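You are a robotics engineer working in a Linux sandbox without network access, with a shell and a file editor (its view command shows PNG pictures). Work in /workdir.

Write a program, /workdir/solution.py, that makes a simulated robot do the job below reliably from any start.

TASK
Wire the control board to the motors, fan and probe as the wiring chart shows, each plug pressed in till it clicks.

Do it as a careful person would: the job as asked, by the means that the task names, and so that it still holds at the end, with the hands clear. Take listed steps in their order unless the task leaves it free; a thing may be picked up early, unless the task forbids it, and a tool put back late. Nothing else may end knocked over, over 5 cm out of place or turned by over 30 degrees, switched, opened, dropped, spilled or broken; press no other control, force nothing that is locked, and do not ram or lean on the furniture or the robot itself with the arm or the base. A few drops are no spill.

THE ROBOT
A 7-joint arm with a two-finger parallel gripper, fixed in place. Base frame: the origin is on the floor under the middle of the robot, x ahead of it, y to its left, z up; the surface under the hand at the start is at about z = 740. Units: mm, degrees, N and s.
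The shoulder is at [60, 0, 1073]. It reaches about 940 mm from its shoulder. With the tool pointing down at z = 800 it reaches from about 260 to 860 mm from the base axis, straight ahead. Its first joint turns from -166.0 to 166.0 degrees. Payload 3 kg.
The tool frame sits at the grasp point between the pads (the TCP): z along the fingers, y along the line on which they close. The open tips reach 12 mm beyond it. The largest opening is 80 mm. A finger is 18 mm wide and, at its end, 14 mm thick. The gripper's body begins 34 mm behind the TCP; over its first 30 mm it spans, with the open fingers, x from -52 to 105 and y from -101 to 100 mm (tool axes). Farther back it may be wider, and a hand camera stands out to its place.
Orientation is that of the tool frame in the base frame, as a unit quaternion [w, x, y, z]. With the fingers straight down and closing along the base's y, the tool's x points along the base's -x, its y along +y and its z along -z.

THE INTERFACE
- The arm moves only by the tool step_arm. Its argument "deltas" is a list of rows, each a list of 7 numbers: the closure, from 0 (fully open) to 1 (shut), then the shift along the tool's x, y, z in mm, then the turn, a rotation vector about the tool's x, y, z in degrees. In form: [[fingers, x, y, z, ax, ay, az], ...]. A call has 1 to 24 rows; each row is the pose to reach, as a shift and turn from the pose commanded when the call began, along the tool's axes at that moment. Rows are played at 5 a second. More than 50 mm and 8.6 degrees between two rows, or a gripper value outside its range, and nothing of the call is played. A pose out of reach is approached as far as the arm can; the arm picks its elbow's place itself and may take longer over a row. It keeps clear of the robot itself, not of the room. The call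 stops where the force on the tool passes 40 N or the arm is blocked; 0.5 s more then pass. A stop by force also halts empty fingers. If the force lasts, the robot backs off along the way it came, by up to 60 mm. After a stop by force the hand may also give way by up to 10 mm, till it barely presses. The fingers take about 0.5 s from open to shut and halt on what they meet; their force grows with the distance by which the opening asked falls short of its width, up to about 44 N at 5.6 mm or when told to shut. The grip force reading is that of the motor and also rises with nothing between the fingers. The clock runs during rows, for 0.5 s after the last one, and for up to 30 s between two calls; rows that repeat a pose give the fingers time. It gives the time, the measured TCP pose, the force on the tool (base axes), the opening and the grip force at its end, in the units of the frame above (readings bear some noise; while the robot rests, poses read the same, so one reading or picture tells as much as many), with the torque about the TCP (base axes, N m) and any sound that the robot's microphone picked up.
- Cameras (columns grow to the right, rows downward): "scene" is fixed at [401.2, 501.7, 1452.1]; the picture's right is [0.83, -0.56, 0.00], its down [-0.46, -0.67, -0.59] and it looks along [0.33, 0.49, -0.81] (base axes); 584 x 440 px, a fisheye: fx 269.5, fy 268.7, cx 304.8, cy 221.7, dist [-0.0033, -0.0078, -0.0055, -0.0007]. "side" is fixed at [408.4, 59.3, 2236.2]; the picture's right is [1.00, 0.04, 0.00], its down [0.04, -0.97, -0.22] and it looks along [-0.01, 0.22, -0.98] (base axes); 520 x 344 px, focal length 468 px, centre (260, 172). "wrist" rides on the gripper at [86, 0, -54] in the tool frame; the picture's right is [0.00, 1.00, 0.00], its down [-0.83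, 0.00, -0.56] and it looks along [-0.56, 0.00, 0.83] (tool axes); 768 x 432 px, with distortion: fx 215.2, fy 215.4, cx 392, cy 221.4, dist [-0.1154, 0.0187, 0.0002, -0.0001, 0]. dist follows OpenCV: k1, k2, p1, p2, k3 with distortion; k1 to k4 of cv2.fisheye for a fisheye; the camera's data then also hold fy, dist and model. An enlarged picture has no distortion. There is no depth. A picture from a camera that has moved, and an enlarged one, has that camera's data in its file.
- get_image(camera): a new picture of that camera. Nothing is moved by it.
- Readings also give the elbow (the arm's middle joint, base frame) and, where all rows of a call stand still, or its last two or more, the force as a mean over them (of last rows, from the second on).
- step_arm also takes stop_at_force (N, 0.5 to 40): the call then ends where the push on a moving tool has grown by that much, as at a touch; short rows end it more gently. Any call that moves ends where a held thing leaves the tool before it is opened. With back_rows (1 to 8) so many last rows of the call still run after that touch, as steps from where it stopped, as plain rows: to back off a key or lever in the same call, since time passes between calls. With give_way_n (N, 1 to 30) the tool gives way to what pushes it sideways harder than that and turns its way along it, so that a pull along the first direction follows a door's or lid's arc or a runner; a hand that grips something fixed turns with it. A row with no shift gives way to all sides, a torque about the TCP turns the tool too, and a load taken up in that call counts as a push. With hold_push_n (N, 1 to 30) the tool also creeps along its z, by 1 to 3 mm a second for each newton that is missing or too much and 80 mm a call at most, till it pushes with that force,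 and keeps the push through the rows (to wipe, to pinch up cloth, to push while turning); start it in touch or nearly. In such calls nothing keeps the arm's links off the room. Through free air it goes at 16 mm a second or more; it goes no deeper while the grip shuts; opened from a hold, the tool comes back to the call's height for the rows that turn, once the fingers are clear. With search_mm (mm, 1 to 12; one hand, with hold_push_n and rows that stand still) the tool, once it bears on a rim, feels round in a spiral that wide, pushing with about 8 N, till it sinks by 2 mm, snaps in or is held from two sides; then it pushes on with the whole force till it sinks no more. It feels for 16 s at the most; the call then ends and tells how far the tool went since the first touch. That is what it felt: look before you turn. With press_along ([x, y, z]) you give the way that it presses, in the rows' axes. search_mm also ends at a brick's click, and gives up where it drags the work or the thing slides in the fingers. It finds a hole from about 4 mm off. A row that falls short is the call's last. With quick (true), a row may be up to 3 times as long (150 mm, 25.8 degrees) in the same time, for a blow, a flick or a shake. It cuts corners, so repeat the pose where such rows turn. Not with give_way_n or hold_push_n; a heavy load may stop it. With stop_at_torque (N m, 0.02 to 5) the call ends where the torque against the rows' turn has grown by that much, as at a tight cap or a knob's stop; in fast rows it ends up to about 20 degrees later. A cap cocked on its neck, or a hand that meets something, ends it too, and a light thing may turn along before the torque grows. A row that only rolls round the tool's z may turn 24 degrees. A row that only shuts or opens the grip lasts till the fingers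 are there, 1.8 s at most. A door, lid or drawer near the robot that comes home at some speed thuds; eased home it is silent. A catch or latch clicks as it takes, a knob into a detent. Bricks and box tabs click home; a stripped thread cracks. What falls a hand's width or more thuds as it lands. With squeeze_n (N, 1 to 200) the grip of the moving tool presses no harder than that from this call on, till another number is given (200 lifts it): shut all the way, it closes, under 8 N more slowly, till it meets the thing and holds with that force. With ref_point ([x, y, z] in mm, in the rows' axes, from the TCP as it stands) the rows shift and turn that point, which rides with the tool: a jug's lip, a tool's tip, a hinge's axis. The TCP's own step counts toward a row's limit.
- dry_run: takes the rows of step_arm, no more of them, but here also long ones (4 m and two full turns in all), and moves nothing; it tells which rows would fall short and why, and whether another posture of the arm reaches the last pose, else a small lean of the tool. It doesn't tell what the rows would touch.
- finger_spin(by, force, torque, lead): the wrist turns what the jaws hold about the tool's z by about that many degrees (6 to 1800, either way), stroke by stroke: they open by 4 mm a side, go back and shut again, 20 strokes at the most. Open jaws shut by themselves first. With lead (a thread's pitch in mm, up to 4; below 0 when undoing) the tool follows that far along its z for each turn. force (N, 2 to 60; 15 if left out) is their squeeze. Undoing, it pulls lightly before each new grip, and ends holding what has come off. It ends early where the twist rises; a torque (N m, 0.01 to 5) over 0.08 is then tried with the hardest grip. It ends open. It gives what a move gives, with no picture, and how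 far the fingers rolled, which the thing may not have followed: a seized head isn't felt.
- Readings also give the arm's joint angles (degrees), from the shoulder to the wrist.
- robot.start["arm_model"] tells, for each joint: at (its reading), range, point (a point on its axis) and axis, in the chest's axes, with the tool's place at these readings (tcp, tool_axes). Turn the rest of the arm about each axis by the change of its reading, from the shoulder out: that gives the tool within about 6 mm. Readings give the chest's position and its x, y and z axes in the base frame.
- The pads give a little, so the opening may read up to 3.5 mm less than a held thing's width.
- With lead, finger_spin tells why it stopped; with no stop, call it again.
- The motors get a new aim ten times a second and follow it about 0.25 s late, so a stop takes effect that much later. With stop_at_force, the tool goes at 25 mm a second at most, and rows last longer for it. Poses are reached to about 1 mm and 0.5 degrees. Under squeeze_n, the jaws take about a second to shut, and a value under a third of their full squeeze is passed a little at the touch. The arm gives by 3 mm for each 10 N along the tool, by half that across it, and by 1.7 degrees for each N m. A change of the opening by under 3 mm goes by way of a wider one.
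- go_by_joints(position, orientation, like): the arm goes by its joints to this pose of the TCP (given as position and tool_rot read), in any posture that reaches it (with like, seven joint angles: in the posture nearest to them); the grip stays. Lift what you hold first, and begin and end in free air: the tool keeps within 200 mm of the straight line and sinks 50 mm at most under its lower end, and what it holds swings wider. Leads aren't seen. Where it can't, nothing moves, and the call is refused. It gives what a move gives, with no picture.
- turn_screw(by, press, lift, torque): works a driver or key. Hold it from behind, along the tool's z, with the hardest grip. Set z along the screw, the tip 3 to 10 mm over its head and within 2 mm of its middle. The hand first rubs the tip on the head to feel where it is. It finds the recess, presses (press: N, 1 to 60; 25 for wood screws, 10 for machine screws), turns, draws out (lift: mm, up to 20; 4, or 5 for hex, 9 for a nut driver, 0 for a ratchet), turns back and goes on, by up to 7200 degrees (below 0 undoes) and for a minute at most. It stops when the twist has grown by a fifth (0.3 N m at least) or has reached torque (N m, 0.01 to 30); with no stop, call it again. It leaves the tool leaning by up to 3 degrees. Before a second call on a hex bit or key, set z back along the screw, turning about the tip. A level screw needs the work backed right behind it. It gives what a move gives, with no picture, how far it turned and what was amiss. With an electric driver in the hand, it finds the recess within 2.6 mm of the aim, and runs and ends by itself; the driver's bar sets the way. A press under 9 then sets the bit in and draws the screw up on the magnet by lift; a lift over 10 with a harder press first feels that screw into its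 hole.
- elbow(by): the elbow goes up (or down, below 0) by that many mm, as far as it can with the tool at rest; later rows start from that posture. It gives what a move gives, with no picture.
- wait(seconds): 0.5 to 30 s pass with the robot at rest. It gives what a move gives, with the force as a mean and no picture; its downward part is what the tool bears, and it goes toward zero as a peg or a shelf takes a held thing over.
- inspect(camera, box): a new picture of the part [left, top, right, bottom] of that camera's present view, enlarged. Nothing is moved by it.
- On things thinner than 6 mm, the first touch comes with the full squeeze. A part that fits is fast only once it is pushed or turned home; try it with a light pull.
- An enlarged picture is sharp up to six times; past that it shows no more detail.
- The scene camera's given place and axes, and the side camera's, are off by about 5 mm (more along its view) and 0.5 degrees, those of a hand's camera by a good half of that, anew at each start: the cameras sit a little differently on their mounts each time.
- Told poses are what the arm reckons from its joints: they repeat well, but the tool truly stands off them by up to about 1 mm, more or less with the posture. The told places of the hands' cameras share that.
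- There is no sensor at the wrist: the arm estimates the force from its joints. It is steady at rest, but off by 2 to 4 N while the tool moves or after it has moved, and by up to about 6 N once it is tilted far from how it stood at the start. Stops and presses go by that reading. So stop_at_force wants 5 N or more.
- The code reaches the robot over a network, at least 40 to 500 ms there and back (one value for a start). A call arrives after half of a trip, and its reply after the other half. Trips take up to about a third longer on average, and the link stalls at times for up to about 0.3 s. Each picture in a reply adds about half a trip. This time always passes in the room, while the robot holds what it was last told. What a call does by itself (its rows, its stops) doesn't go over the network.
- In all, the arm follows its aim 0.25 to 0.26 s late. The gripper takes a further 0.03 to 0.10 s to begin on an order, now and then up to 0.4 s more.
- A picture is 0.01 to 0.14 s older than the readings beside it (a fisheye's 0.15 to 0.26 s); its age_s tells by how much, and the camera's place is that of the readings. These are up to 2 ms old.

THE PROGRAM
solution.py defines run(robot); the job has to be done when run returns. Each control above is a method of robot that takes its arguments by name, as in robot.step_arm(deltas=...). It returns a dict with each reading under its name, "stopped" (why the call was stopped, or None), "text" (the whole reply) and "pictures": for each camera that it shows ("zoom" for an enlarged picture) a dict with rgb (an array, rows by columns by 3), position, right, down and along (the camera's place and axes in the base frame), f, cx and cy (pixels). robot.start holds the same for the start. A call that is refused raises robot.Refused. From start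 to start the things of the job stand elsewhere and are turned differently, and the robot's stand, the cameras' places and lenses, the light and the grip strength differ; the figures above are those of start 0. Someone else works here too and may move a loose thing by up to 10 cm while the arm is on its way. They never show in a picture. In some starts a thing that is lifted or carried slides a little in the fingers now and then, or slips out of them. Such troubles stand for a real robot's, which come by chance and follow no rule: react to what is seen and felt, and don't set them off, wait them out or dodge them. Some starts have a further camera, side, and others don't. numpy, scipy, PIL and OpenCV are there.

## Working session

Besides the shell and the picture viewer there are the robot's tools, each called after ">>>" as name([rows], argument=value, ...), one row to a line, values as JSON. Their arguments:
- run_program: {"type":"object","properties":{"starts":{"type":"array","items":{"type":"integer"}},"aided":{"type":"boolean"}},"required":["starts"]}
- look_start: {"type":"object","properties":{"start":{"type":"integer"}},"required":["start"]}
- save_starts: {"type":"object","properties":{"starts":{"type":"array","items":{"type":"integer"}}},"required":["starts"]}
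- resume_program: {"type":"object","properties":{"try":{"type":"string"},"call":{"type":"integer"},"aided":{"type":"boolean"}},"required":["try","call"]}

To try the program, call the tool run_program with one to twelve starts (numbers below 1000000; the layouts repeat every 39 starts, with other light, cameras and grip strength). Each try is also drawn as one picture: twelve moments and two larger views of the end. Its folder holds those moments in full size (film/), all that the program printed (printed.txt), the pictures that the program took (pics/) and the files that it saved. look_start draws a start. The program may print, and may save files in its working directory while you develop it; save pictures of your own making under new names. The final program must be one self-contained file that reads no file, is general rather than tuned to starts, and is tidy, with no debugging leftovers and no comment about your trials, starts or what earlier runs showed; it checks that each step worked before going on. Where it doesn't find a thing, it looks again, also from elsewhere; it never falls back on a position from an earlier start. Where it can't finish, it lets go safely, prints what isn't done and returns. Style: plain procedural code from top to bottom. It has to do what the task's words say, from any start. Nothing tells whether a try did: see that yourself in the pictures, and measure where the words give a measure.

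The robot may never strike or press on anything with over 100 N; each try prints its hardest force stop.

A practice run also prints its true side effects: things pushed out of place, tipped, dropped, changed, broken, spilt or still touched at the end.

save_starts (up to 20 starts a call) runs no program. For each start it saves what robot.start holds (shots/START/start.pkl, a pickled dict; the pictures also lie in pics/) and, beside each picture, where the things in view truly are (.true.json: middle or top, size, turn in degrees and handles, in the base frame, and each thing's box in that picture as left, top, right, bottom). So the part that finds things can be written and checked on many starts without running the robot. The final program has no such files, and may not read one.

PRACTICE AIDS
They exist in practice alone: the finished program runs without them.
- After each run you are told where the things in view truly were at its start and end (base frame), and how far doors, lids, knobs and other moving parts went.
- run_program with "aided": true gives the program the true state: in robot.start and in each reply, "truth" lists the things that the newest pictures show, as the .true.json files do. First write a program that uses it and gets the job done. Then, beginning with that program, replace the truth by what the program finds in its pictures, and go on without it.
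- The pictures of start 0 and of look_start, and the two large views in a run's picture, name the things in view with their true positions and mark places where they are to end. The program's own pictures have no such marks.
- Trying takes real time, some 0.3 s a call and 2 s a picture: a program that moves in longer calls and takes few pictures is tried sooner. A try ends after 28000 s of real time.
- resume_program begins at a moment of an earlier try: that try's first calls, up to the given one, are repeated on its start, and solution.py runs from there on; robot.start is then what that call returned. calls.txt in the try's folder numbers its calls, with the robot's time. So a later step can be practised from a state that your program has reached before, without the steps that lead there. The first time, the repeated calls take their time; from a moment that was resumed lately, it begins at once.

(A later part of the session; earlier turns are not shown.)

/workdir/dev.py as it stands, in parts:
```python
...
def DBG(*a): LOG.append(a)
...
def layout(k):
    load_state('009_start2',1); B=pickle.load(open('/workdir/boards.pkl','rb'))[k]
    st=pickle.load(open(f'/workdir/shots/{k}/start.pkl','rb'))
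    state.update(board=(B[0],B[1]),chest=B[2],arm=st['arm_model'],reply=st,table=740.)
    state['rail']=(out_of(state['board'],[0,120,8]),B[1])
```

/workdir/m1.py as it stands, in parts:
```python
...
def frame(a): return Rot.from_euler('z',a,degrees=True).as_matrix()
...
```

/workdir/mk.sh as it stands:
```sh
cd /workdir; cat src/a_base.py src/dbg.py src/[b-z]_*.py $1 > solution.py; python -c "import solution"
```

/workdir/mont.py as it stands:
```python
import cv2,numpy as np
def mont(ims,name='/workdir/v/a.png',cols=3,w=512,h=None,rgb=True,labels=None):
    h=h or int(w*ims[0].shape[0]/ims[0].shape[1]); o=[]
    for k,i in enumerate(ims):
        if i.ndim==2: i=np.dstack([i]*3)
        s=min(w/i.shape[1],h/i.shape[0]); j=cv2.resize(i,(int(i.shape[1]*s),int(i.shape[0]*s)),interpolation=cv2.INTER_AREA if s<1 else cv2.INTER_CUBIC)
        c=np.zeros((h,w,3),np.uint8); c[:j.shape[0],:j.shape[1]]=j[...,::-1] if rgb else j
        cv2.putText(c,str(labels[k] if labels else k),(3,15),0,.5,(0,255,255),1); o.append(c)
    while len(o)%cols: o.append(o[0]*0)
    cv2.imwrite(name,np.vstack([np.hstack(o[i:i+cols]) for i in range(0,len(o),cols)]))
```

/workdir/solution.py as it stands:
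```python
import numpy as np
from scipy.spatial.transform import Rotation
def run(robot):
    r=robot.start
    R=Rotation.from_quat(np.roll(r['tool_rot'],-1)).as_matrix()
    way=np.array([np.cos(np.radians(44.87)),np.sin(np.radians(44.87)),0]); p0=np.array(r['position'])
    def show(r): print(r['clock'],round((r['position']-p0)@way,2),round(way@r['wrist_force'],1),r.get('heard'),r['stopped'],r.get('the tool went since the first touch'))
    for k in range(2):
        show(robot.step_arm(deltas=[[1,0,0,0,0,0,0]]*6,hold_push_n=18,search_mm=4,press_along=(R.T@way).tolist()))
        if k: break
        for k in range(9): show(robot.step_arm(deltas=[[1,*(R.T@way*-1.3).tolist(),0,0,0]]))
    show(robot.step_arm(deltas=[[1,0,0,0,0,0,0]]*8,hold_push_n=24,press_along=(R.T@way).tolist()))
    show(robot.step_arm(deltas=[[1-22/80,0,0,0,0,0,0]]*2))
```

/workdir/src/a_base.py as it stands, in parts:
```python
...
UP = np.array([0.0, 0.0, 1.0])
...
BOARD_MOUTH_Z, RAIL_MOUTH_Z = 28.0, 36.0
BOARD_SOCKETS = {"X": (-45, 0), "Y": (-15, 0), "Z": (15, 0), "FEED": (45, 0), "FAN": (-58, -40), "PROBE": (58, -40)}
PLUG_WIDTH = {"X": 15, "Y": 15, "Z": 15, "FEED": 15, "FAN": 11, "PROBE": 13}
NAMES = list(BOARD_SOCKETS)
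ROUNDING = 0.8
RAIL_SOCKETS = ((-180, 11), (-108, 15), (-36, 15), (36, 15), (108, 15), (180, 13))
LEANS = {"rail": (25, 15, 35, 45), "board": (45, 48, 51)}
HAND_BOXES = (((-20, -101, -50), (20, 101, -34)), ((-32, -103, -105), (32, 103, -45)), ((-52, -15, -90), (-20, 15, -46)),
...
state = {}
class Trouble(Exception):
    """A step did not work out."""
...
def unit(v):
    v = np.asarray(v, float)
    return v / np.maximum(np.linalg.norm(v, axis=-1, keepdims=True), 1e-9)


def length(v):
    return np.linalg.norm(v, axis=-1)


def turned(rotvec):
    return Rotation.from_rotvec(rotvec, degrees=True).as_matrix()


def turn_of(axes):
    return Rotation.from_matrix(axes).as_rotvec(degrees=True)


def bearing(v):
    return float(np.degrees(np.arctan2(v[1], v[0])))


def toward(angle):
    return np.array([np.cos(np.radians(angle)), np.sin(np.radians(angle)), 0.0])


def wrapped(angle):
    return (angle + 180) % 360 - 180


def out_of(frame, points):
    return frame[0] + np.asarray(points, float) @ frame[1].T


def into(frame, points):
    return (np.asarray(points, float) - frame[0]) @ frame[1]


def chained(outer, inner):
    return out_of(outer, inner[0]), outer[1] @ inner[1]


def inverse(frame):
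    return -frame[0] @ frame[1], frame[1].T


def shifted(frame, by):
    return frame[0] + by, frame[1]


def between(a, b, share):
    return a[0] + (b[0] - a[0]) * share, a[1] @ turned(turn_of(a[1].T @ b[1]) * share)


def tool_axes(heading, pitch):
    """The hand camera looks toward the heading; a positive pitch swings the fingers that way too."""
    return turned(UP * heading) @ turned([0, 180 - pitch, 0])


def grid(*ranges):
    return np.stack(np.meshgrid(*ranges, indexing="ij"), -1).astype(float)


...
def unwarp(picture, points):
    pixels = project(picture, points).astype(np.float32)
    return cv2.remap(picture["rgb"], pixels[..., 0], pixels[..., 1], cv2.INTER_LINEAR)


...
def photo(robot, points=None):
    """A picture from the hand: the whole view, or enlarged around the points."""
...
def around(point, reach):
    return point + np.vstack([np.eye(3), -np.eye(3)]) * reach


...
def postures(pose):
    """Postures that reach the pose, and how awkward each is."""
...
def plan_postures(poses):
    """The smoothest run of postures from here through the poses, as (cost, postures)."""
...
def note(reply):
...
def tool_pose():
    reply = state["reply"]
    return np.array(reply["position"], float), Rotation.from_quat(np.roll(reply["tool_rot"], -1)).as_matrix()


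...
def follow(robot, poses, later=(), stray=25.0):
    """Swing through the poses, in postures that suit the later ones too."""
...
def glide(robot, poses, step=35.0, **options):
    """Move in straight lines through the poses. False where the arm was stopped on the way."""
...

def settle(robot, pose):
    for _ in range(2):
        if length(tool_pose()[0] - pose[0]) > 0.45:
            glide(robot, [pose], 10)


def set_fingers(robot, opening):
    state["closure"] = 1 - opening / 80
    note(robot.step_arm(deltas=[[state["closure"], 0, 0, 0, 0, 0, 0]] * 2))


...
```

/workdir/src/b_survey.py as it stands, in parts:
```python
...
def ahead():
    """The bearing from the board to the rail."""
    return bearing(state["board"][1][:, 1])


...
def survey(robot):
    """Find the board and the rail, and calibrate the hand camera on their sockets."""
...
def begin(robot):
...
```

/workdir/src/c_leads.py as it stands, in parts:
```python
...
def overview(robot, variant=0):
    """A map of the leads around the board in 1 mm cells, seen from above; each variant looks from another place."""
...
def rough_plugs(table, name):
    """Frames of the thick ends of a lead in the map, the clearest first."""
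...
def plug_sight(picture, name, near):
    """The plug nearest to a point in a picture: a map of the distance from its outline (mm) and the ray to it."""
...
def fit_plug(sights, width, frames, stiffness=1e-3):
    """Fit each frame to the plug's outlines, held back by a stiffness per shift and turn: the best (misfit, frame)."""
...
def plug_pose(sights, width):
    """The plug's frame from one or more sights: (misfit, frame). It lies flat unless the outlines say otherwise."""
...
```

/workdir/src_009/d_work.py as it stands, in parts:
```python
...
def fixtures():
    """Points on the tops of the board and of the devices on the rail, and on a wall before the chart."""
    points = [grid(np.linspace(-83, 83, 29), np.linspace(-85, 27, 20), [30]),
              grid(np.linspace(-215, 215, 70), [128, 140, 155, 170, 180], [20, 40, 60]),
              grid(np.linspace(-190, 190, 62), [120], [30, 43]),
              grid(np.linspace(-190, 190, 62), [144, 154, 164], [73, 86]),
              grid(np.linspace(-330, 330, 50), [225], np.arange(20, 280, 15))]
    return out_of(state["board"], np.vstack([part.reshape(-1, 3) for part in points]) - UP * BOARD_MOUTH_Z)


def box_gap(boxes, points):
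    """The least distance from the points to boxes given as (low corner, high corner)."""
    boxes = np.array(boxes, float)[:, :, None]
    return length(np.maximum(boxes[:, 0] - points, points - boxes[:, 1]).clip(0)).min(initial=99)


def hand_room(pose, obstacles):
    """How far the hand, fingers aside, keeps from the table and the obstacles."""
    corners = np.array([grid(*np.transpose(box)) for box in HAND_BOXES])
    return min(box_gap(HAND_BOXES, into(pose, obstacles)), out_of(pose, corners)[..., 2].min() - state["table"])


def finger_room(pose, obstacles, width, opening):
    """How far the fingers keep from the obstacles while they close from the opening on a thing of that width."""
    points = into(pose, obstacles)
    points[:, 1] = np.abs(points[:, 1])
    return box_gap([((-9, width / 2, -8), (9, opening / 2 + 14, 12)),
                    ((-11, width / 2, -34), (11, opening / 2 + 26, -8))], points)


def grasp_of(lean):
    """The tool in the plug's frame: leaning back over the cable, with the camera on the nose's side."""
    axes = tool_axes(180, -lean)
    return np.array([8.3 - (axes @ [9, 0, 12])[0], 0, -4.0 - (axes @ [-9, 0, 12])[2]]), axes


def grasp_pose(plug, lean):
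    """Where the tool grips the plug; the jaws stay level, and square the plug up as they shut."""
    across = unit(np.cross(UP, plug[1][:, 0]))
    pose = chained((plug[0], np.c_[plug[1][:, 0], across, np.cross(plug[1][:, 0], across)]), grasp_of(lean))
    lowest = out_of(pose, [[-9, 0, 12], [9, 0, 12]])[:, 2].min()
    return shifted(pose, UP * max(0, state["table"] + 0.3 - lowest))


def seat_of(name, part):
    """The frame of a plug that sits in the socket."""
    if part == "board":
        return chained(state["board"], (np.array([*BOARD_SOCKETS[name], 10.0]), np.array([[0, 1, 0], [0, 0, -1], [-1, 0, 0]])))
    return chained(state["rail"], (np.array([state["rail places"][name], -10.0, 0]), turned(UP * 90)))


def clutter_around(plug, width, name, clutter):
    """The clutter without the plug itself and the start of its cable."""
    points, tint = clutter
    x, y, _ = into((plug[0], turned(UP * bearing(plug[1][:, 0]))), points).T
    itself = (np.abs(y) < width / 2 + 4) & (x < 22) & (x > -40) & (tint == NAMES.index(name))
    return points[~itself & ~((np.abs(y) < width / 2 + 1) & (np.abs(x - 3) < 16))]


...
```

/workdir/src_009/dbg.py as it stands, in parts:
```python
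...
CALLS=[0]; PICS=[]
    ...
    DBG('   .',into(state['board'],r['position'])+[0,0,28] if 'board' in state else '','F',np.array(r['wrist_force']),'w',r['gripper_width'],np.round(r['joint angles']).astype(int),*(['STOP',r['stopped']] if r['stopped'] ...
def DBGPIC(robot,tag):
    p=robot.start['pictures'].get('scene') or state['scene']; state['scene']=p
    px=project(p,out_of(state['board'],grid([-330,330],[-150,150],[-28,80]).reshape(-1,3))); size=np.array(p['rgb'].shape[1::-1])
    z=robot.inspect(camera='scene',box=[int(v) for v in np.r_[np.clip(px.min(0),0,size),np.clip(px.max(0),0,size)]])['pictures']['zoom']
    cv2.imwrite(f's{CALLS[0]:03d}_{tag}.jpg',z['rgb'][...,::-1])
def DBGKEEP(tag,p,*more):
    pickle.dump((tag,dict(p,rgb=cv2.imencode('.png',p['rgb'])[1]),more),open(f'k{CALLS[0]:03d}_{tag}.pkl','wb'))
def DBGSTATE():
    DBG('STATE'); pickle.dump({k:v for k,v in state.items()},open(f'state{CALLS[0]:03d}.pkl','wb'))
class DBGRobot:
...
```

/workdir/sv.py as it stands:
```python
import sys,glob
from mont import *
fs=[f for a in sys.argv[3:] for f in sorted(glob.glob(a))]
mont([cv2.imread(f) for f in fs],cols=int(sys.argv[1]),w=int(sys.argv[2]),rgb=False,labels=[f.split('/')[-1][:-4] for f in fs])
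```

```bash
cd /workdir && python - <<'E'
s=open('src/d_work.py').read()
a=s.index('def clutter_around(')
s=s[:a]+'''def clutter_around(plug, name, table):
    """The map's points without the plug itself and the start of its cable."""
    x, y, _ = np.abs(into((plug[0], turned(UP * bearing(plug[1][:, 0]))), table["points"]) + [9, 0, 0]).T
    return table["points"][(x > 31) | (y > PLUG_WIDTH[name] / 2 + 5) | (table["tint"] != NAMES.index(name))]


def grasp_options(plug, name, part, table):
    """The ways to grip the plug that are free and within reach, as (cost, lean, opening, plug)."""
    width = PLUG_WIDTH[name]
    clutter = clutter_around(plug, name, table)
    obstacles = np.vstack([fixtures(), clutter])
    options = []
    for rank, lean in enumerate(LEANS[part]):
        pose, seated = grasp_pose(plug, lean), chained(seat_of(name, part), grasp_of(lean))
        room = hand_room(pose, obstacles)
        plays = [play for play in (10, 7, 4) if finger_room(pose, obstacles, width, width + play) > 0.5]
        if room > 1 and plays:
            awkward = sum(postures(p)[1].min(initial=99) for p in (pose, seated))
            cramped = 10 / room + 10 / (hand_room(seated, clutter) + 1) + (10 - plays[0]) / 2
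            if awkward < 25:
                options.append((rank + awkward + cramped, lean, width + plays[0], plug))
    return options


def side_of(name):
    return np.sign(state["rail places"][name])


def parked(name, angle):
    """Where the free plug comes to rest when its lead is laid out from the rail at this angle."""
    place = seat_of(name, "rail")[0] + toward(ahead() + 180 + side_of(name) * 0.88 * angle) * min(258, 298 - 1.1 * angle)
    return np.r_[place[:2], state["table"] + 5], turned(UP * (ahead() + 180 + side_of(name) * 1.35 * angle))


def parking(name, table):
    """The angle at which to lay the lead out from the rail so that its free plug can be gripped: (score, angle)."""
    others = table["points"][table["tint"] != NAMES.index(name)]
    angles, scores = np.arange(10, 80, 3), []
    for angle in angles:
        plug = parked(name, angle)
        free = box_gap([((-25, 0, -20), (15, 0, 20))], into(plug, others)) - 24
        room = hand_room(grasp_pose(plug, LEANS["board"][0]), fixtures())
        scores.append(min(free, 30 if room > 3 else -20, into(state["board"], plug[0])[1] + 145) - abs(angle - 35) / 10)
    scores = ndimage.uniform_filter1d(scores, 3)
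    return scores.max(), angles[scores.argmax()]


# ---------------------------------------------------------------- handling a plug

def holding(plug):
    """The tool pose that puts the held plug at this frame."""
    return chained(plug, inverse(state["hold"]))


def board_route(name, start):
    """Tool poses from the grip to just before the board's socket. They keep the cable slack, and come in low
    from the robot's side so that the fingers push other cables away from the mouth."""
    seated = holding(seat_of(name, "board"))
    offset = [side_of(name) * 25, -25, 0] if BOARD_SOCKETS[name][1] else [0, -42, 0]
    entry = shifted(seated, state["board"][1] @ offset + UP * 32)
    raised = shifted(start, UP * 60 + unit((seat_of(name, "rail")[0] - start[0]) * [1, 1, 0]) * 35)
    return [shifted(between(raised, entry, share), UP * 50 * share * (1 - share)) for share in np.linspace(0, 1, 5)]


def seen_hold(robot, name):
    """The held plug's frame in the tool's, as the camera sees it."""
    expected = chained(tool_pose(), state["hold"])
    picture = photo(robot, around(out_of(expected, [2, 0, 0]), 19))
    DBGKEEP("hold", picture, name, expected)
    stiffness = np.array([1e-4, 1e-2, 1e-4, 1e3, 1e-3, 0.1])
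    misfit, plug = fit_plug([plug_sight(picture, name, expected[0])], PLUG_WIDTH[name], [expected], stiffness)
    DBG("hold", misfit, into(expected, plug[0]), turn_of(expected[1].T @ plug[1]))
    return chained(inverse(tool_pose()), plug)


def apart(a, b, shift, turn):
    return length(a[0] - b[0]) > shift or length(turn_of(a[1].T @ b[1])) > turn


def pick(robot, name, part, lean, opening, rough):
    """Look closely at the plug from two places, and grip it."""
    width = PLUG_WIDTH[name]
    state["hold"] = inverse(grasp_of(lean))
    plug, sights = rough, []
    for height, aside in ((110, 85), (55, 0)):
        pose = grasp_pose(plug, lean)
        later = [pose] + (board_route(name, pose) + [holding(seat_of(name, part))] if part == "board" else [])
        sideways = pose[1][:, 1] * np.sign(pose[1][:, 1] @ (state["board"][0] * 0.8 - pose[0]))
        follow(robot, [shifted(pose, UP * height + sideways * aside)], later)
        sights.append(plug_sight(photo(robot, around(plug[0], 40)), name, plug[0]))
        DBGKEEP("look", sights[-1]["picture"], name, plug)
        misfit, plug = plug_pose(sights, width)
        DBG("plug", misfit, into(state["board"], plug[0]), wrapped(bearing(plug[1][:, 0]) - ahead()))
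        if apart(plug, rough, 14, 50):
            raise Trouble("the plug does not lie as the map showed")
    if misfit > 0.5:
        raise Trouble("the plug was not made out")
    pose = grasp_pose(plug, lean)
    state["closure"] = 1 - opening / 80
    glide(robot, [shifted(pose, UP * 16)], 20)
    glide(robot, [pose], 4, stop_at_force=9)
    if apart(tool_pose(), pose, 2.5, 2):
        raise Trouble("something is in the fingers' way")
    set_fingers(robot, 0)
    if abs(state["reply"]["gripper_width"] + PAD_GIVE - width) > 0.7:
        raise Trouble("the plug is not squarely between the fingers")
    state["hold"] = into(tool_pose(), plug[0]) * [1, 0, 1], state["hold"][1]
    state["seen hold"] = seen_hold(robot, name)
    if apart(state["seen hold"], state["hold"], 4.5, 12):
        raise Trouble("the plug sits badly between the fingers")
    state["held width"] = state["reply"]["gripper_width"]
    DBG("gripped", lean, opening)


def laying_course(name, angle, swivel, height):
    """Tool poses that set the hanging end of the lead down and lay the cable from there to above the rail's socket."""
    seat, side = seat_of(name, "rail"), side_of(name)
    first = seat[0] - toward(ahead() + side * angle) * 245 + toward(ahead() + side * swivel) * 45
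    last = out_of(seat, [-14, 0, 0])
    return [holding((np.r_[(first + (last - first) * share)[:2], state["table"] + high],
                     turned(UP * (ahead() + side * swivel * (1 - share ** 2)))))
            for share, high in ((0, height), (0, 272), (0.24, 240), (0.56, 195), (1, 106))]


def carry_to_rail(robot, name, table):
    """Lift the whole lead, lay it out toward a free place, and bring the held plug before its socket."""
    seat, angle = seat_of(name, "rail"), parking(name, table)[1]
    glide(robot, [shifted(tool_pose(), UP * 70)], 20)
    x, y, _ = into(state["board"], tool_pose()[0])
    height = 400 if x * side_of(name) < 100 else 320
    place = out_of(state["board"], [np.clip(x, -250, 250), np.clip(y, -50, 10), height - BOARD_MOUTH_Z])
    lifted = place, turned(toward(bearing(place) - 90) * 20) @ tool_axes(bearing(-tool_pose()[1][:, 0]), -10)
    before = holding(shifted(seat, -seat[1][:, 0] * 12))
    courses = {less: laying_course(name, angle, max(angle - less, 0), height) for less in (0, 15, 30, 45)}
    less = min(courses, key=lambda less: plan_postures([lifted, *courses[less], before])[0] + (less / 14) ** 2)
    DBG("LAY", angle, less, into(state["board"], parked(name, angle)[0]))
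    follow(robot, [lifted, *courses[less]], [before])
    glide(robot, [before], 15)


def carry_to_board(robot, name, route):
    seated = holding(seat_of(name, "board"))
    glide(robot, [shifted(tool_pose(), UP * 25), route[0]], 20)
    follow(robot, route[1:], [seated], 12)
    glide(robot, [shifted(route[-1], -UP * 19), shifted(seated, UP * 12)], 10)


def press_home(robot, name, part):
    """Feel the held plug into the socket and press it in. True once it has clicked."""
    seat = seat_of(name, part)
    way = seat[1][:, 0]
    for search, push in ((4, 18), (7, 24)):
        seen = seen_hold(robot, name)
        if apart(seen, state["seen hold"], 2, 5):
            state["hold"] = chained(state["hold"], chained(inverse(state["seen hold"]), seen))
            state["seen hold"] = seen
            DBG("SLID")
            if hand_room(holding(seat), fixtures()) < 1:
                return False
        before = shifted(holding(seat), -way * 10)
        glide(robot, [before], 10)
        state["heard"] = ""
        note(robot.step_arm(deltas=[[1, 0, 0, 0, 0, 0, 0]] * 6, hold_push_n=push, search_mm=search,
                            press_along=(way @ tool_pose()[1]).tolist()))
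        DBG("PRESS", name, part, (tool_pose()[0] - holding(seat)[0]) @ seat[1], state["heard"])
        if state["heard"].rfind("snap") > state["heard"].rfind("pop"):
            return True
        glide(robot, [shifted(tool_pose(), way * ((before[0] - tool_pose()[0]) @ way - 2))], 4)
    return False


def let_go(robot, play):
    """Open the fingers a little, draw them off what they held and raise the hand."""
    state["held width"] = None
    set_fingers(robot, min(state["reply"]["gripper_width"] + PAD_GIVE + play, 80))
    pose = tool_pose()
    away = shifted(pose, -pose[1][:, 2] * 40)
    glide(robot, [away, shifted(away, UP * 40)], 13)
    follow(robot, [(np.r_[away[0][:2], state["table"] + 240], tool_axes(bearing(-pose[1][:, 0]), -20))])
    set_fingers(robot, 80)


def connect(robot, name, part, table):
    """Take a free plug of the lead and press it into its socket; put it down again if it does not click."""
    options = [option for plug in rough_plugs(table, name) for option in grasp_options(plug, name, part, table)]
    DBG("PICK", name, part, [(into(state["board"], p[0])[:2], round(wrapped(bearing(p[1][:, 0]) - ahead()))) for p in rough_plugs(table, name)], [np.array(o[:3]) for o in options])
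    if not options:
        raise Trouble("no plug lies free")
    pick(robot, name, part, *min(options, key=lambda option: option[0])[1:])
    start = tool_pose()
    route = board_route(name, start)
    if part == "rail":
        carry_to_rail(robot, name, table)
    else:
        carry_to_board(robot, name, route)
    if not press_home(robot, name, part):
        if part == "board":
            glide(robot, [shifted(route[-1], -UP * 19)], 10)
            follow(robot, route[::-1], [start], 12)
        else:
            start = shifted(tool_pose(), -toward(ahead()) * 25 - UP * 28)
        glide(robot, [shifted(start, UP * 4)], 10, stop_at_force=9)
        raise Trouble("the plug did not click")
    state["plugged"].add((name, part))
    let_go(robot, 2.5 if part == "board" else 8)


# ---------------------------------------------------------------- the job

def next_end(table, ends):
    """Which open end comes next: a begun lead first, inner leads before outer ones, the board's front row last."""
    names = [name for name in NAMES if (name, "rail") in ends or (name, "board") in ends]
    names = [name for name in names if (name, "rail") not in ends] or names
    names = [name for name in names if not BOARD_SOCKETS[name][1]] or names
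    names.sort(key=lambda name: -abs(state["rail places"][name]))
    name = max({side_of(name): name for name in names}.values(), key=lambda name: parking(name, table)[0])
    return name, "rail" if (name, "rail") in ends else "board"


def wire(robot):
    failures = dict.fromkeys(NAMES, 0)
    while True:
        DBGSTATE()
        table = overview(robot, sum(failures.values()))
        DBGMAP(table)
        ends = [(name, part) for name in NAMES for part in ("rail", "board")
                if (name, part) not in state["plugged"] and failures[name] < 3]
        if not ends:
            return
        name, part = next_end(table, ends)
        try:
            connect(robot, name, part, table)
        except Trouble as trouble:
            print(f"{name} lead, {part} end: {trouble}")
            DBG("TROUBLE", trouble)
            DBGPIC(robot, "trouble")
            failures[name] += 1
            if state["closure"]:
                let_go(robot, 8)


def run(robot):
    robot = DBGRobot(robot)
    begin(robot)
    survey(robot)
    state["rail places"] = {"FAN": -180, "Y": -108, "X": -36, "FEED": 36, "Z": 108, "PROBE": 180}
    wire(robot)
    print(len(state["plugged"]), "plugged")
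'''
s=s.replace('''              grid(np.linspace(-330, 330, 50), [225], np.arange(20, 280, 15))]
''','''              grid(np.linspace(-330, 330, 50), [225], np.arange(20, 280, 15))]
    points += [grid([-7, 0, 7], [-5, 5], [40, 50]) + [*BOARD_SOCKETS[name], 0] for name, part in state["plugged"] if part == "board"]
''')
open('src/d_work.py','w').write(s)
s=open('src/a_base.py').read()
s=s.replace('ROUNDING = 0.8\n','ROUNDING = 0.8\nPAD_GIVE = 1.05\n')
a=s.index('def settle('); b=s.index('def set_fingers(')
s=s[:a]+s[b:]
open('src/a_base.py','w').write(s)
s=open('src/dbg.py').read()
s=s.replace('''def DBGKEEP''','''def DBGMAP(table):
    board=state['board']; cells=out_of(board,grid(np.arange(-560,561),np.arange(-210,160),[state['table']+5-board[0][2]])[:,:,0])
    im=np.max([unwarp(p,cells) for p in table['pictures']],0)
    cv2.imwrite(f'm{CALLS[0]:03d}.jpg',np.ascontiguousarray(im.swapaxes(0,1)[::-1,:,::-1]))
    pickle.dump([dict(p,rgb=cv2.imencode('.png',p['rgb'])[1]) for p in table['pictures']],open(f'o{CALLS[0]:03d}.pkl','wb'))
def DBGKEEP''')
a=s.index('def DBGPIC('); b=s.index('def DBGMAP(')
s=s[:a]+'''def DBGPIC(robot,tag):
    for cam in ('scene','wrist'):
        cv2.imwrite(f's{CALLS[0]:03d}_{tag}.jpg',robot.get_image(camera=cam)['pictures'][cam]['rgb'][...,::-1])
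'''+s[b:]
open('src/dbg.py','w').write(s)
s=open('dev.py').read()
s=s.replace("    state['rail']=(out","    state.update({'plugged':set(),'held width':None}); state['rail']=(out")
open('dev.py','w').write(s)
E
grep -h -A1 "gripped" runs/009_*/dbg.txt -B1 | grep -o " w [0-9.]*" | sort | uniq -c
cat > t4.py <<'E'
exec(open('dev.py').read())
import sys
for k in (5,38,7,14,0,29,37,2):
    layout(k); print('layout',k)
    for name,angle in (('FEED',45),('FEED',65),('Z',35),('PROBE',25),('X',45),('FAN',25)):
        t=time.time()
        state['hold']=inverse(grasp_of(25)); seat=seat_of(name,'rail'); before=holding(shifted(seat,-seat[1][:,0]*12))
        R=[plan_postures([*laying_course(name,angle,max(angle-less,0),400),before]) for less in (0,15,30,45)]
        i=np.argmin([r[0]+(l/14)**2 for r,l in zip(R,(0,15,30,45))])
        o=[]
        for lean in (45,48,51):
            state['hold']=inverse(grasp_of(lean)); pose=grasp_pose(parked(name,angle),lean)
            o.append(plan_postures([pose]+board_route(name,pose)+[holding(seat_of(name,'board'))]))
        print(' ',name,angle,np.round([r[0] for r in R]),np.round(R[i][1][0]).astype(int) if R[i][1] else None,'board',np.round([r[0] for r in o]),np.round(o[1][1][-1]).astype(int) if o[1][1] else None)
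E
time python t4.py
```

```text
      4  w 10.0
      2  w 10.2
      2  w 11.9
      2  w 12.0
      2  w 12.3
     14  w 14.0
      5  w 14.1
      5  w 14.3
layout 5
  FEED 45 [ 9. 10. 14. 32.] [-32 -18  -9 128  24  69  86] board [18. 17. 16.] [  52   38  -58  151  147   45 -133]
  FEED 65 [ 8.  8.  8. 11.] [-17   0 -25 108  24  81  68] board [16. 16. 15.] [  28   24  -40  149  149   36 -150]
  Z 35 [ 8.  9. 15. 23.] [-40 -17  -8 128  24  67  89] board [20. 18. 17.] [  62   42  -61  153  151   45 -127]
  PROBE 25 [ 7.  9. 13. 13.] [-45 -16  -7 127  25  65  93] board [17. 17. 17.] [  50   35  -60  157  146   48 -138]
  X 45 [12. 13. 13. 13.] [ 50 -36 -21 142 -39  71 -90] board [40. 23. 20.] [ 90  67 -64 156 156  50 -95]
  FAN 25 [10. 10. 10. 10.] [ 68 -40 -25 144 -42  71 -94] board [inf 37. 25.] [ 96  63 -62 161 160  48 -98]
layout 38
  FEED 45 [17. 53. 66. 14.] [-32 -25  10 136  31  62  99] board [20. 17. 16.] [ 96  75 -64 146 151  43 -79]
  FEED 65 [12. 14. 24. 75.] [-14  -8  -9 118  25  71  83] board [20. 16. 15.] [ 94  71 -63 145 151  41 -83]
  Z 35 [18. 29. 52. 58.] [-36 -28   8 139  30  60 104] board [19. 17. 16.] [ 99  73 -63 144 150  38 -78]
  PROBE 25 [14. 52. 77. 77.] [-51 -30  17 139  35  61 104] board [30. 19. 17.] [ 97  67 -63 152 156  42 -89]
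  X 45 [6. 6. 6. 6.] [ 39 -10   0 121 -27  69 -87] board [19. 16. 16.] [ -69   71   67  146 -147   60  100]
  FAN 25 [5. 5. 5. 5.] [ 47  -9   1 121 -27  63 -96] board [19. 17. 16.] [ -67   66   66  152 -148   62  108]
layout 7
  FEED 45 [ 7.  8. 14. 62.] [ 24 -16 -17 126  22  67  89] board [18. 18. 17.] [  95   39  -56  147  146   43 -131]
  FEED 65 [ 7.  7.  7. 10.] [ 23   3 -19 104  25  81  69] board [16. 16. 15.] [  86   32  -49  146  147   38 -139]
  Z 35 [ 6.  8. 17. 34.] [ 16 -15 -15 126  23  65  92] board [19. 18. 16.] [ 100   38  -56  148  150   40 -131]
  PROBE 25 [ 5.  8. 15. 15.] [  7 -14 -11 125  24  63  96] board [17. 16. 16.] [ -77   80   60  150 -149   34   55]
  X 45 [10. 10. 10. 11.] [ 81 -30 -11 139 -32  65 -97] board [24. 18. 16.] [ -62   87   62  152 -154   51   67]
  FAN 25 [9. 9. 9. 9.] [  93  -33  -11  142  -32   62 -103] board [inf 22. 18.] [ -66   85   59  158 -158   51   69]
layout 14
  FEED 45 [ 9. 11. 20. 30.] [ 28 -24 -18 133  19  65  94] board [22. 19. 18.] [ -70   83   61  152 -152   43   62]
  FEED 65 [ 8.  8.  8. 14.] [ 26  -5 -18 113  23  78  72] board [20. 17. 16.] [ -70   83   61  152 -152   43   62]
  Z 35 [ 8. 10. 21. 31.] [ 16 -23 -12 134  22  64  95] board [27. 19. 18.] [ -67   85   60  154 -154   47   66]
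  PROBE 25 [ 7. 10. 17. 17.] [  5 -22  -7 133  24  62  98] board [23. 18. 18.] [ -84   90   55  158 -153   44   48]
  X 45 [10. 10. 10. 10.] [ 88 -29 -11 138 -32  68 -90] board [inf 20. 17.] [ -42   58   63  153 -156   43  104]
  FAN 25 [8. 8. 9. 9.] [ 99 -30 -10 140 -32  64 -98] board [inf 27. 20.] [ -49   62   63  161 -159   49  100]
layout 0
  FEED 45 [49. 66. 16. 14.] [ -50   43   91  104  -38   56 -192] board [15. 14. 14.] [  94   59  -52  114  135   32 -100]
  FEED 65 [38. 46. 58. 18.] [ -32   58   87   80  -50   69 -199] board [14. 13. 13.] [  90   55  -49  114  135   29 -104]
  Z 35 [59. 20. 15. 15.] [ -58   40   92  107  -38   53 -187] board [15. 14. 14.] [  95   57  -50  114  136   28 -101]
  PROBE 25 [73. 17. 15. 15.] [ -61   45   94  106  -40   57 -194] board [15. 15. 15.] [  95   55  -53  122  139   34 -107]
  X 45 [6. 6. 5. 6.] [  59    6    7  104  -26   62 -104] board [14. 14. 14.] [ -14   66   58  116 -137   34   90]
  FAN 25 [5. 5. 5. 5.] [  67    2    6  110  -24   55 -115] board [15. 15. 14.] [ -22   70   63  125 -141   41   89]
layout 29
  FEED 45 [52. 73. 18. 12.] [  15   -1   17  115    8   41 -197] board [17. 17. 16.] [ -18   72   62  118 -138   40   85]
  FEED 65 [36. 46. 23. 16.] [ -33   44   82   93  -38   58 -193] board [16. 16. 15.] [ -18   72   62  118 -138   40   85]
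  Z 35 [68. 73. 52. 23.] [  22   -3    6  119   11   41 -204] board [16. 16. 15.] [ -14   71   62  118 -137   42   88]
  PROBE 25 [80. 67. 47. 47.] [  69   -7  -43  120    6   41 -204] board [18. 17. 16.] [ -24   70   63  125 -141   41   88]
  X 45 [6. 6. 6. 6.] [ 62  14  15  92 -30  70 -95] board [14. 14. 12.] [  -6   70   62  116 -136   45   94]
  FAN 25 [6. 6. 6. 6.] [  70   12   13   96  -28   63 -106] board [15. 15. 15.] [  -8   69   63  124 -138   49   98]
layout 37
  FEED 45 [18. 48. 69. 13.] [ 26 -23  -1 135  26  60 103] board [22. 20. 18.] [ -37   68   64  145 -150   47   94]
  FEED 65 [13. 15. 23. 76.] [ 25  -6  -4 116  26  72  82] board [21. 18. 17.] [ -37   68   64  145 -150   47   94]
  Z 35 [18. 45. 67. 47.] [ 19 -26   0 138  26  58 107] board [20. 19. 17.] [ -32   66   65  146 -149   50   99]
  PROBE 25 [14. 50. 68. 68.] [  2 -27  10 138  31  59 107] board [30. 20. 18.] [ -57   89   62  154 -156   58   71]
  X 45 [7. 7. 7. 7.] [ 82 -10   1 120 -27  68 -88] board [17. 16. 15.] [ -25   73   67  145 -148   60   98]
  FAN 25 [6. 6. 7. 7.] [ 89  -9   3 121 -26  63 -97] board [18. 17. 17.] [ -29   78   67  152 -151   67   97]
layout 2
  FEED 45 [ 35.  58. 104.  17.] [  68  -18  -37  131   -8   40 -189] board [18. 17. 16.] [ -34   78   66  135 -146   49   83]
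  FEED 65 [28. 31. 40. 49.] [ 37   5 -14 103  27  73  85] board [17. 16. 15.] [ -34   78   66  135 -146   49   83]
  Z 35 [39. 72. 51. 42.] [ 16 -15   6 128  28  57 108] board [17. 16. 15.] [ -29   78   67  135 -146   52   86]
  PROBE 25 [24. 73. 56. 56.] [ -3 -17  19 129  31  56 111] board [19. 17. 16.] [ -40   76   65  142 -149   49   84]
  X 45 [5. 5. 5. 5.] [ 71   0   8 110 -27  67 -92] board [15. 15. 14.] [ -16   68   64  133 -142   51  100]
  FAN 25 [5. 5. 5. 5.] [  79   -1    7  112  -26   61 -102] board [16. 15. 15.] [ -17   66   65  140 -144   55  104]
real	1m5.764s
user	1m4.876s
sys	0m0.215s
```

```bash
cd /workdir && python - <<'E'
s=open('src/d_work.py').read()
s=s.replace("laying_course(name, angle, max(angle - less, 0), height) for less in (0, 15, 30, 45)}","laying_course(name, angle, angle - less, height) for less in (0, 25, 45, 65)}")
s=s.replace("(less / 14) ** 2","(less / 25) ** 2")
open('src/d_work.py','w').write(s)
s=open('src/a_base.py').read()
s=s.replace("PAD_GIVE = 1.05","PAD_GIVE = 0.9")
open('src/a_base.py','w').write(s)
E
sh mk.sh
```

```text
(no output)
```

>>> run_program(starts=[41,44,68,75])

```text
start 41: the program ran to its end; ended at 546 s after 383 calls; force stops 0; side effects: none; picture: runs/012_start41/film.png
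truly, at the start (base frame, mm): yellow lead middle [602.0, 165.0, 742.0]; yellow plug middle [542.0, 290.0, 745.0], turned 26.0 degrees; yellow plug middle [662.0, 40.0, 745.0], turned -154.0 degrees; green lead middle [75.0, 559.0, 742.0]; green plug middle [-5.0, 672.0, 745.0], turned 36.0 degrees; green plug middle [159.0, 449.0, 745.0], turned -144.0 degrees; blue lead middle [297.0, 566.0, 742.0]; blue plug middle [173.0, 628.0, 745.0], turned 65.0 degrees; blue plug middle [424.0, 509.0, 745.0], turned -115.0 degrees; purple lead middle [480.0, 175.0, 742.0]; purple plug middle [365.0, 253.0, 745.0], turned 56.0 degrees; purple plug middle [595.0, 98.0, 745.0], turned -124.0 degrees; red lead middle [660.0, 312.0, 742.0]; red plug middle [563.0, 410.0, 745.0], turned 44.0 degrees; red plug middle [755.0, 211.0, 745.0], turned -136.0 degrees; orange lead middle [275.0, 705.0, 742.0]
truly, at the end (base frame, mm): yellow lead middle [394.0, 484.0, 795.0]; yellow plug middle [452.0, 546.0, 776.0], turned -45.0 degrees; yellow plug middle [364.0, 471.0, 775.0], turned 134.0 degrees; green lead middle [368.0, 499.0, 786.0]; green plug middle [386.0, 449.0, 775.0], turned 135.0 degrees; green plug middle [401.0, 597.0, 776.0], turned -45.0 degrees; blue lead middle [461.0, 413.0, 785.0]; blue plug middle [554.0, 444.0, 776.0], turned -45.0 degrees; blue plug middle [407.0, 428.0, 775.0], turned 135.0 degrees; purple lead middle [442.0, 435.0, 805.0]; purple plug middle [429.0, 407.0, 775.0], turned 137.0 degrees; purple plug middle [503.0, 494.0, 777.0], turned -46.0 degrees; red lead middle [325.0, 535.0, 798.0]; red plug middle [327.0, 452.0, 774.0], turned 134.0 degrees; red plug middle [350.0, 647.0, 776.0], turned -45.0 degrees; orange lead middle [490.0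, 367.0, 794.0]
FEED lead, rail end: the plug slipped from the fingers
12 plugged

start 44: the program ran to its end; ended at 671 s after 455 calls; force stops 1, the hardest at 58 N; side effects: none; picture: runs/012_start44/film.png
truly, at the start (base frame, mm): yellow lead middle [349.0, -298.0, 742.0]; yellow plug middle [335.0, -160.0, 745.0], turned 6.0 degrees; yellow plug middle [363.0, -435.0, 745.0], turned -174.0 degrees; green lead middle [373.0, 237.0, 743.0]; green plug middle [412.0, 369.0, 745.0], turned -13.0 degrees; green plug middle [340.0, 103.0, 745.0], turned 169.0 degrees; blue lead middle [392.0, 238.0, 742.0]; blue plug middle [352.0, 371.0, 745.0], turned 13.0 degrees; blue plug middle [431.0, 106.0, 745.0], turned -170.0 degrees; purple lead middle [467.0, -329.0, 743.0]; purple plug middle [505.0, -196.0, 745.0], turned -15.0 degrees; purple plug middle [431.0, -463.0, 745.0], turned 166.0 degrees; red lead middle [450.0, -354.0, 742.0]; red plug middle [410.0, -223.0, 745.0], turned 9.0 degrees; red plug middle [491.0, -486.0, 745.0], turned -167.0 degrees; orange lead middle [545.0, 147.0, 742.0]
truly, at the end (base frame, mm): yellow lead middle [518.0, -30.0, 788.0]; yellow plug middle [491.0, -24.0, 776.0], turned 89.0 degrees; yellow plug middle [606.0, -34.0, 776.0], turned -90.0 degrees; green lead middle [512.0, 1.0, 786.0]; green plug middle [606.0, 38.0, 776.0], turned 90.0 degrees; green plug middle [491.0, -55.0, 774.0], turned -91.0 degrees; blue lead middle [512.0, -132.0, 783.0]; blue plug middle [605.0, -178.0, 776.0], turned -90.0 degrees; blue plug middle [491.0, -86.0, 776.0], turned 92.0 degrees; purple lead middle [521.0, -100.0, 793.0]; purple plug middle [491.0, -116.0, 775.0], turned 90.0 degrees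; purple plug middle [605.0, -106.0, 776.0], turned -90.0 degrees; red lead middle [510.0, 34.0, 778.0]; red plug middle [605.0, 110.0, 776.0], turned -89.0 degrees; red plug middle [440.0, -31.0, 768.0], turned 123.0 degrees; orange lead middle [507.0, -187.0, 794.0]
X lead, board end: the plug does not lie as the map showed
X lead, board end: the plug sits badly between the fingers
FAN lead, board end: the arm was stopped on its way
12 plugged

start 68: the program ran to its end; ended at 475 s after 338 calls; force stops 0; side effects: none; picture: runs/012_start68/film.png
truly, at the start (base frame, mm): yellow lead middle [645.0, 212.0, 742.0]; yellow plug middle [559.0, 321.0, 745.0], turned 40.0 degrees; yellow plug middle [731.0, 104.0, 745.0], turned -141.0 degrees; green lead middle [192.0, 707.0, 742.0]; green plug middle [109.0, 818.0, 745.0], turned 38.0 degrees; green plug middle [278.0, 599.0, 745.0], turned -142.0 degrees; blue lead middle [252.0, 673.0, 742.0]; blue plug middle [182.0, 793.0, 745.0], turned 31.0 degrees; blue plug middle [326.0, 556.0, 745.0], turned -149.0 degrees; purple lead middle [597.0, 275.0, 743.0]; purple plug middle [464.0, 308.0, 745.0], turned 72.0 degrees; purple plug middle [734.0, 270.0, 745.0], turned -84.0 degrees; red lead middle [728.0, 351.0, 742.0]; red plug middle [605.0, 415.0, 745.0], turned 62.0 degrees; red plug middle [849.0, 284.0, 745.0], turned -118.0 degrees; orange lead middle [399.0, 696.0, 742.0]
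truly, at the end (base frame, mm): yellow lead middle [419.0, 611.0, 752.0]; yellow plug middle [523.0, 616.0, 776.0], turned -45.0 degrees; yellow plug middle [318.0, 694.0, 745.0], turned 42.0 degrees; green lead middle [470.0, 573.0, 789.0]; green plug middle [457.0, 520.0, 775.0], turned 136.0 degrees; green plug middle [472.0, 667.0, 776.0], turned -45.0 degrees; blue lead middle [533.0, 477.0, 776.0]; blue plug middle [478.0, 499.0, 775.0], turned 138.0 degrees; blue plug middle [625.0, 514.0, 776.0], turned -45.0 degrees; purple lead middle [508.0, 455.0, 766.0]; purple plug middle [574.0, 565.0, 776.0], turned -45.0 degrees; purple plug middle [516.0, 327.0, 746.0], turned -156.0 degrees; red lead middle [397.0, 605.0, 798.0]; red plug middle [398.0, 522.0, 775.0], turned 135.0 degrees; red plug middle [421.0, 718.0, 776.0], turned -45.0 degrees; orange lead middle [563.0, 440.0, 784.0]
X lead, board end: no plug lies free
X lead, board end: no plug lies free
X lead, board end: no plug lies free
FEED lead, board end: no plug lies free
FEED lead, board end: no plug lies free
FEED lead, board end: no plug lies free
10 plugged

start 75: the program ran to its end; ended at 501 s after 326 calls; force stops 0; side effects: none; picture: runs/012_start75/film.png
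truly, at the start (base frame, mm): yellow lead middle [583.0, 170.0, 742.0]; yellow plug middle [468.0, 246.0, 745.0], turned 56.0 degrees; yellow plug middle [699.0, 93.0, 745.0], turned -124.0 degrees; green lead middle [311.0, 427.0, 742.0]; green plug middle [248.0, 551.0, 745.0], turned 28.0 degrees; green plug middle [378.0, 306.0, 745.0], turned -152.0 degrees; blue lead middle [325.0, 608.0, 742.0]; blue plug middle [267.0, 734.0, 745.0], turned 26.0 degrees; blue plug middle [388.0, 485.0, 745.0], turned -154.0 degrees; purple lead middle [718.0, 304.0, 742.0]; purple plug middle [627.0, 408.0, 745.0], turned 41.0 degrees; purple plug middle [810.0, 200.0, 745.0], turned -139.0 degrees; red lead middle [704.0, 364.0, 742.0]; red plug middle [599.0, 455.0, 745.0], turned 48.0 degrees; red plug middle [806.0, 270.0, 745.0], turned -132.0 degrees; orange lead middle [413.0, 664.0, 742.0]
truly, at the end (base frame, mm): yellow lead middle [505.0, 445.0, 798.0]; yellow plug middle [470.0, 436.0, 775.0], turned 134.0 degrees; yellow plug middle [558.0, 510.0, 776.0], turned -45.0 degrees; green lead middle [465.0, 469.0, 780.0]; green plug middle [507.0, 561.0, 776.0], turned -45.0 degrees; green plug middle [492.0, 414.0, 775.0], turned 135.0 degrees; blue lead middle [567.0, 394.0, 781.0]; blue plug middle [514.0, 392.0, 775.0], turned 137.0 degrees; blue plug middle [660.0, 408.0, 776.0], turned -45.0 degrees; purple lead middle [539.0, 404.0, 793.0]; purple plug middle [534.0, 372.0, 775.0], turned 137.0 degrees; purple plug middle [609.0, 459.0, 776.0], turned -45.0 degrees; red lead middle [432.0, 499.0, 799.0]; red plug middle [433.0, 416.0, 774.0], turned 135.0 degrees; red plug middle [456.0, 612.0, 776.0], turned -45.0 degrees; orange lead middle [413.0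, 664.0, 742.0]
PROBE lead, rail end: no plug lies free
PROBE lead, rail end: no plug lies free
PROBE lead, rail end: no plug lies free
10 plugged
```

```bash
cd /workdir; for s in 41 44 68 75; do echo == $s; grep -E "PRESS|TROUBLE|REFUSED|SLID|pop|thud" runs/012_start$s/dbg.txt | sed 's/array//g; s/  */ /g; s/\[ /[/g; s/ \]/]/g' | cut -c1-170; done; python sv.py 2 760 'runs/012_start68/m0[0-9]*.jpg' 'runs/012_start75/m32*.jpg' 'runs/012_start41/m0*.jpg'
```

```text
== 41
[31 41.2] TROUBLE the plug slipped from the fingers
[60 83.5] PRESS FEED rail [1.6 -0.4 3.] snap
[85 119.7] PRESS FEED board [0.6 -0.3 0.1] snap
[115 165.4] PRESS Z rail [1.1 -0.4 0.9] snap
[141 201.5] PRESS Z board [0.3 -0.3 0.4] snap
[170 240.7] SLID
[172 245.8] PRESS X rail [1.6 -0.1 0.9] snap
[199 284.2] PRESS X board [0.2 -0.4 0.1] snap
[229 323.7] PRESS Y rail [1.2 0.3 0.1] snap
[254 356.8] SLID
[256 362.7] PRESS Y board [0.2 -0.2 -1.8] snap
[285 401.7] SLID
[287 406.7] PRESS PROBE rail [1.5 -0.5 0.] snap
[314 450.7] PRESS PROBE board [0.4 0.1 -0.1] snap
[346 494.6] PRESS FAN rail [1.3 -0.1 0.6] snap
[374 534.0] PRESS FAN board [-0. -0.2 0.8] snap
== 44
[45 67.5] PRESS FEED rail [1. -0.4 0.7] snap
[75 119.5] PRESS FEED board [1. -0.1 2.2] snap
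[108 171.0] PRESS Z rail [1.1 -0.3 -0.4] snap
[132 209.9] REFUSED [24. 43. -52. 142. -13. -22. -101.]
[134 211.2] REFUSED [21. 37. -47. 145. -7. -21. -102.]
[136 212.5] REFUSED [19. 35. -45. 146. -7. -20. -100.]
[138 213.5] REFUSED [44. 51. -57. 132. 114. 14. -195.]
[141 215.5] REFUSED [29. 44. -65. 141. -60. -28. -36.]
[143 216.5] REFUSED [27. 41. -63. 143. -59. -27. -36.]
[145 217.5] REFUSED [7. 24. -32. 151. -6. -19. -88.]
[147 218.5] REFUSED [25. 36. -60. 145. -58. -26. -32.]
[149 219.5] REFUSED [2. 22. -28. 153. -9. -20. -80.]
[151 220.5] REFUSED [-1. 21. -26. 154. -12. -20. -74.]
[153 221.7] REFUSED [42. 32. -53. 140. 117. 14. -175.]
[155 222.7] REFUSED [17. 28. -51. 151. -49. -28. -30.]
[157 223.9] REFUSED [7. 23. -39. 154. -38. -26. -40.]
[159 224.9] REFUSED [4. 22. -35. 156. -36. -27. -39.]
[161 225.9] REFUSED [-26. 18. -0. 159. -11. -26. -61.]
[163 227.0] REFUSED [48. 23. -58. 149. 133. 23. -163.]
[176 250.9] PRESS Z board [0.6 -0.2 0.5] snap
[209 300.3] PRESS X rail [1.3 0.5 1.7] snap
[220 318.4] TROUBLE the plug does not lie as the map showed
[237 338.2] TROUBLE the plug sits badly between the fingers
[266 378.6] PRESS X board [1.1 0.6 0.9] snap
[294 419.9] SLID
[296 426.0] PRESS Y rail [0. 0.3 -2.5] snap
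[322 469.2] PRESS Y board [1. 0. -0.1] snap
[354 518.5] PRESS FAN rail [1. -0.1 0.9] snap
[381 558.3] PRESS FAN board [0.7 0.2 -0.2] snap
[384 564.7] . [-66. -37.1 52.3] F [0.6 -2.9 9.1] w 9.8 [74 38 -67 150 89 44 -63] STOP the force on the tool passed its limit at 58 N (the readings are from after the stop
[384 564.7] TROUBLE the arm was stopped on its way
[418 614.6] PRESS PROBE rail [1.7 -0.5 -0.7] snap
[446 656.3] PRESS PROBE board [0.4 0.3 -0.] snap
== 68
[42 66.2] PRESS X rail [1.5 -0.4 -1.6] snap
[50 78.0] TROUBLE no plug lies free
[55 80.7] TROUBLE no plug lies free
[60 83.5] TROUBLE no plug lies free
[85 118.7] PRESS FEED rail [1.4 -0.1 1.8] snap
[93 130.5] TROUBLE no plug lies free
[98 133.0] TROUBLE no plug lies free
[103 135.5] TROUBLE no plug lies free
[127 163.1] SLID
[129 168.2] PRESS Z rail [1. -0.2 0.2] snap
[154 203.1] SLID
[156 209.0] PRESS Z board [0.6 -0.7 -1.] snap
[185 248.8] PRESS Y rail [1.2 0.3 0.8] snap
[210 282.9] SLID
[212 290.6] PRESS Y board [0.3 0.2 -2.3] snap
[243 336.1] PRESS FAN rail [0.8 0.3 0.2] snap
[271 375.1] PRESS FAN board [1. -0.2 -0.4] snap
[302 423.3] PRESS PROBE rail [0.7 0.3 1.3] snap
[329 462.2] PRESS PROBE board [0.9 -0.1 0.8] snap
== 75
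[41 64.1] PRESS FEED rail [0.8 0. 0.1] snap
[69 108.0] PRESS FEED board [1.1 0.6 0.3] snap
[99 156.8] PRESS Z rail [1.2 0.2 0.5] snap
[127 200.4] PRESS Z board [0.6 0.1 0.9] snap
[158 248.5] PRESS X rail [1.6 0.1 -0.3] snap
[185 290.9] PRESS X board [1.5 0.2 0.3] snap
[217 343.3] PRESS Y rail [1.2 0.4 -0.1] snap
[244 385.0] PRESS Y board [0.8 0. 0.4] snap
[253 397.7] TROUBLE no plug lies free
[258 401.4] TROUBLE no plug lies free
[263 405.5] TROUBLE no plug lies free
[290 445.0] PRESS FAN rail [1.8 0.2 -0.1] snap
[317 487.2] PRESS FAN board [1. -0. 1.3] snap
```

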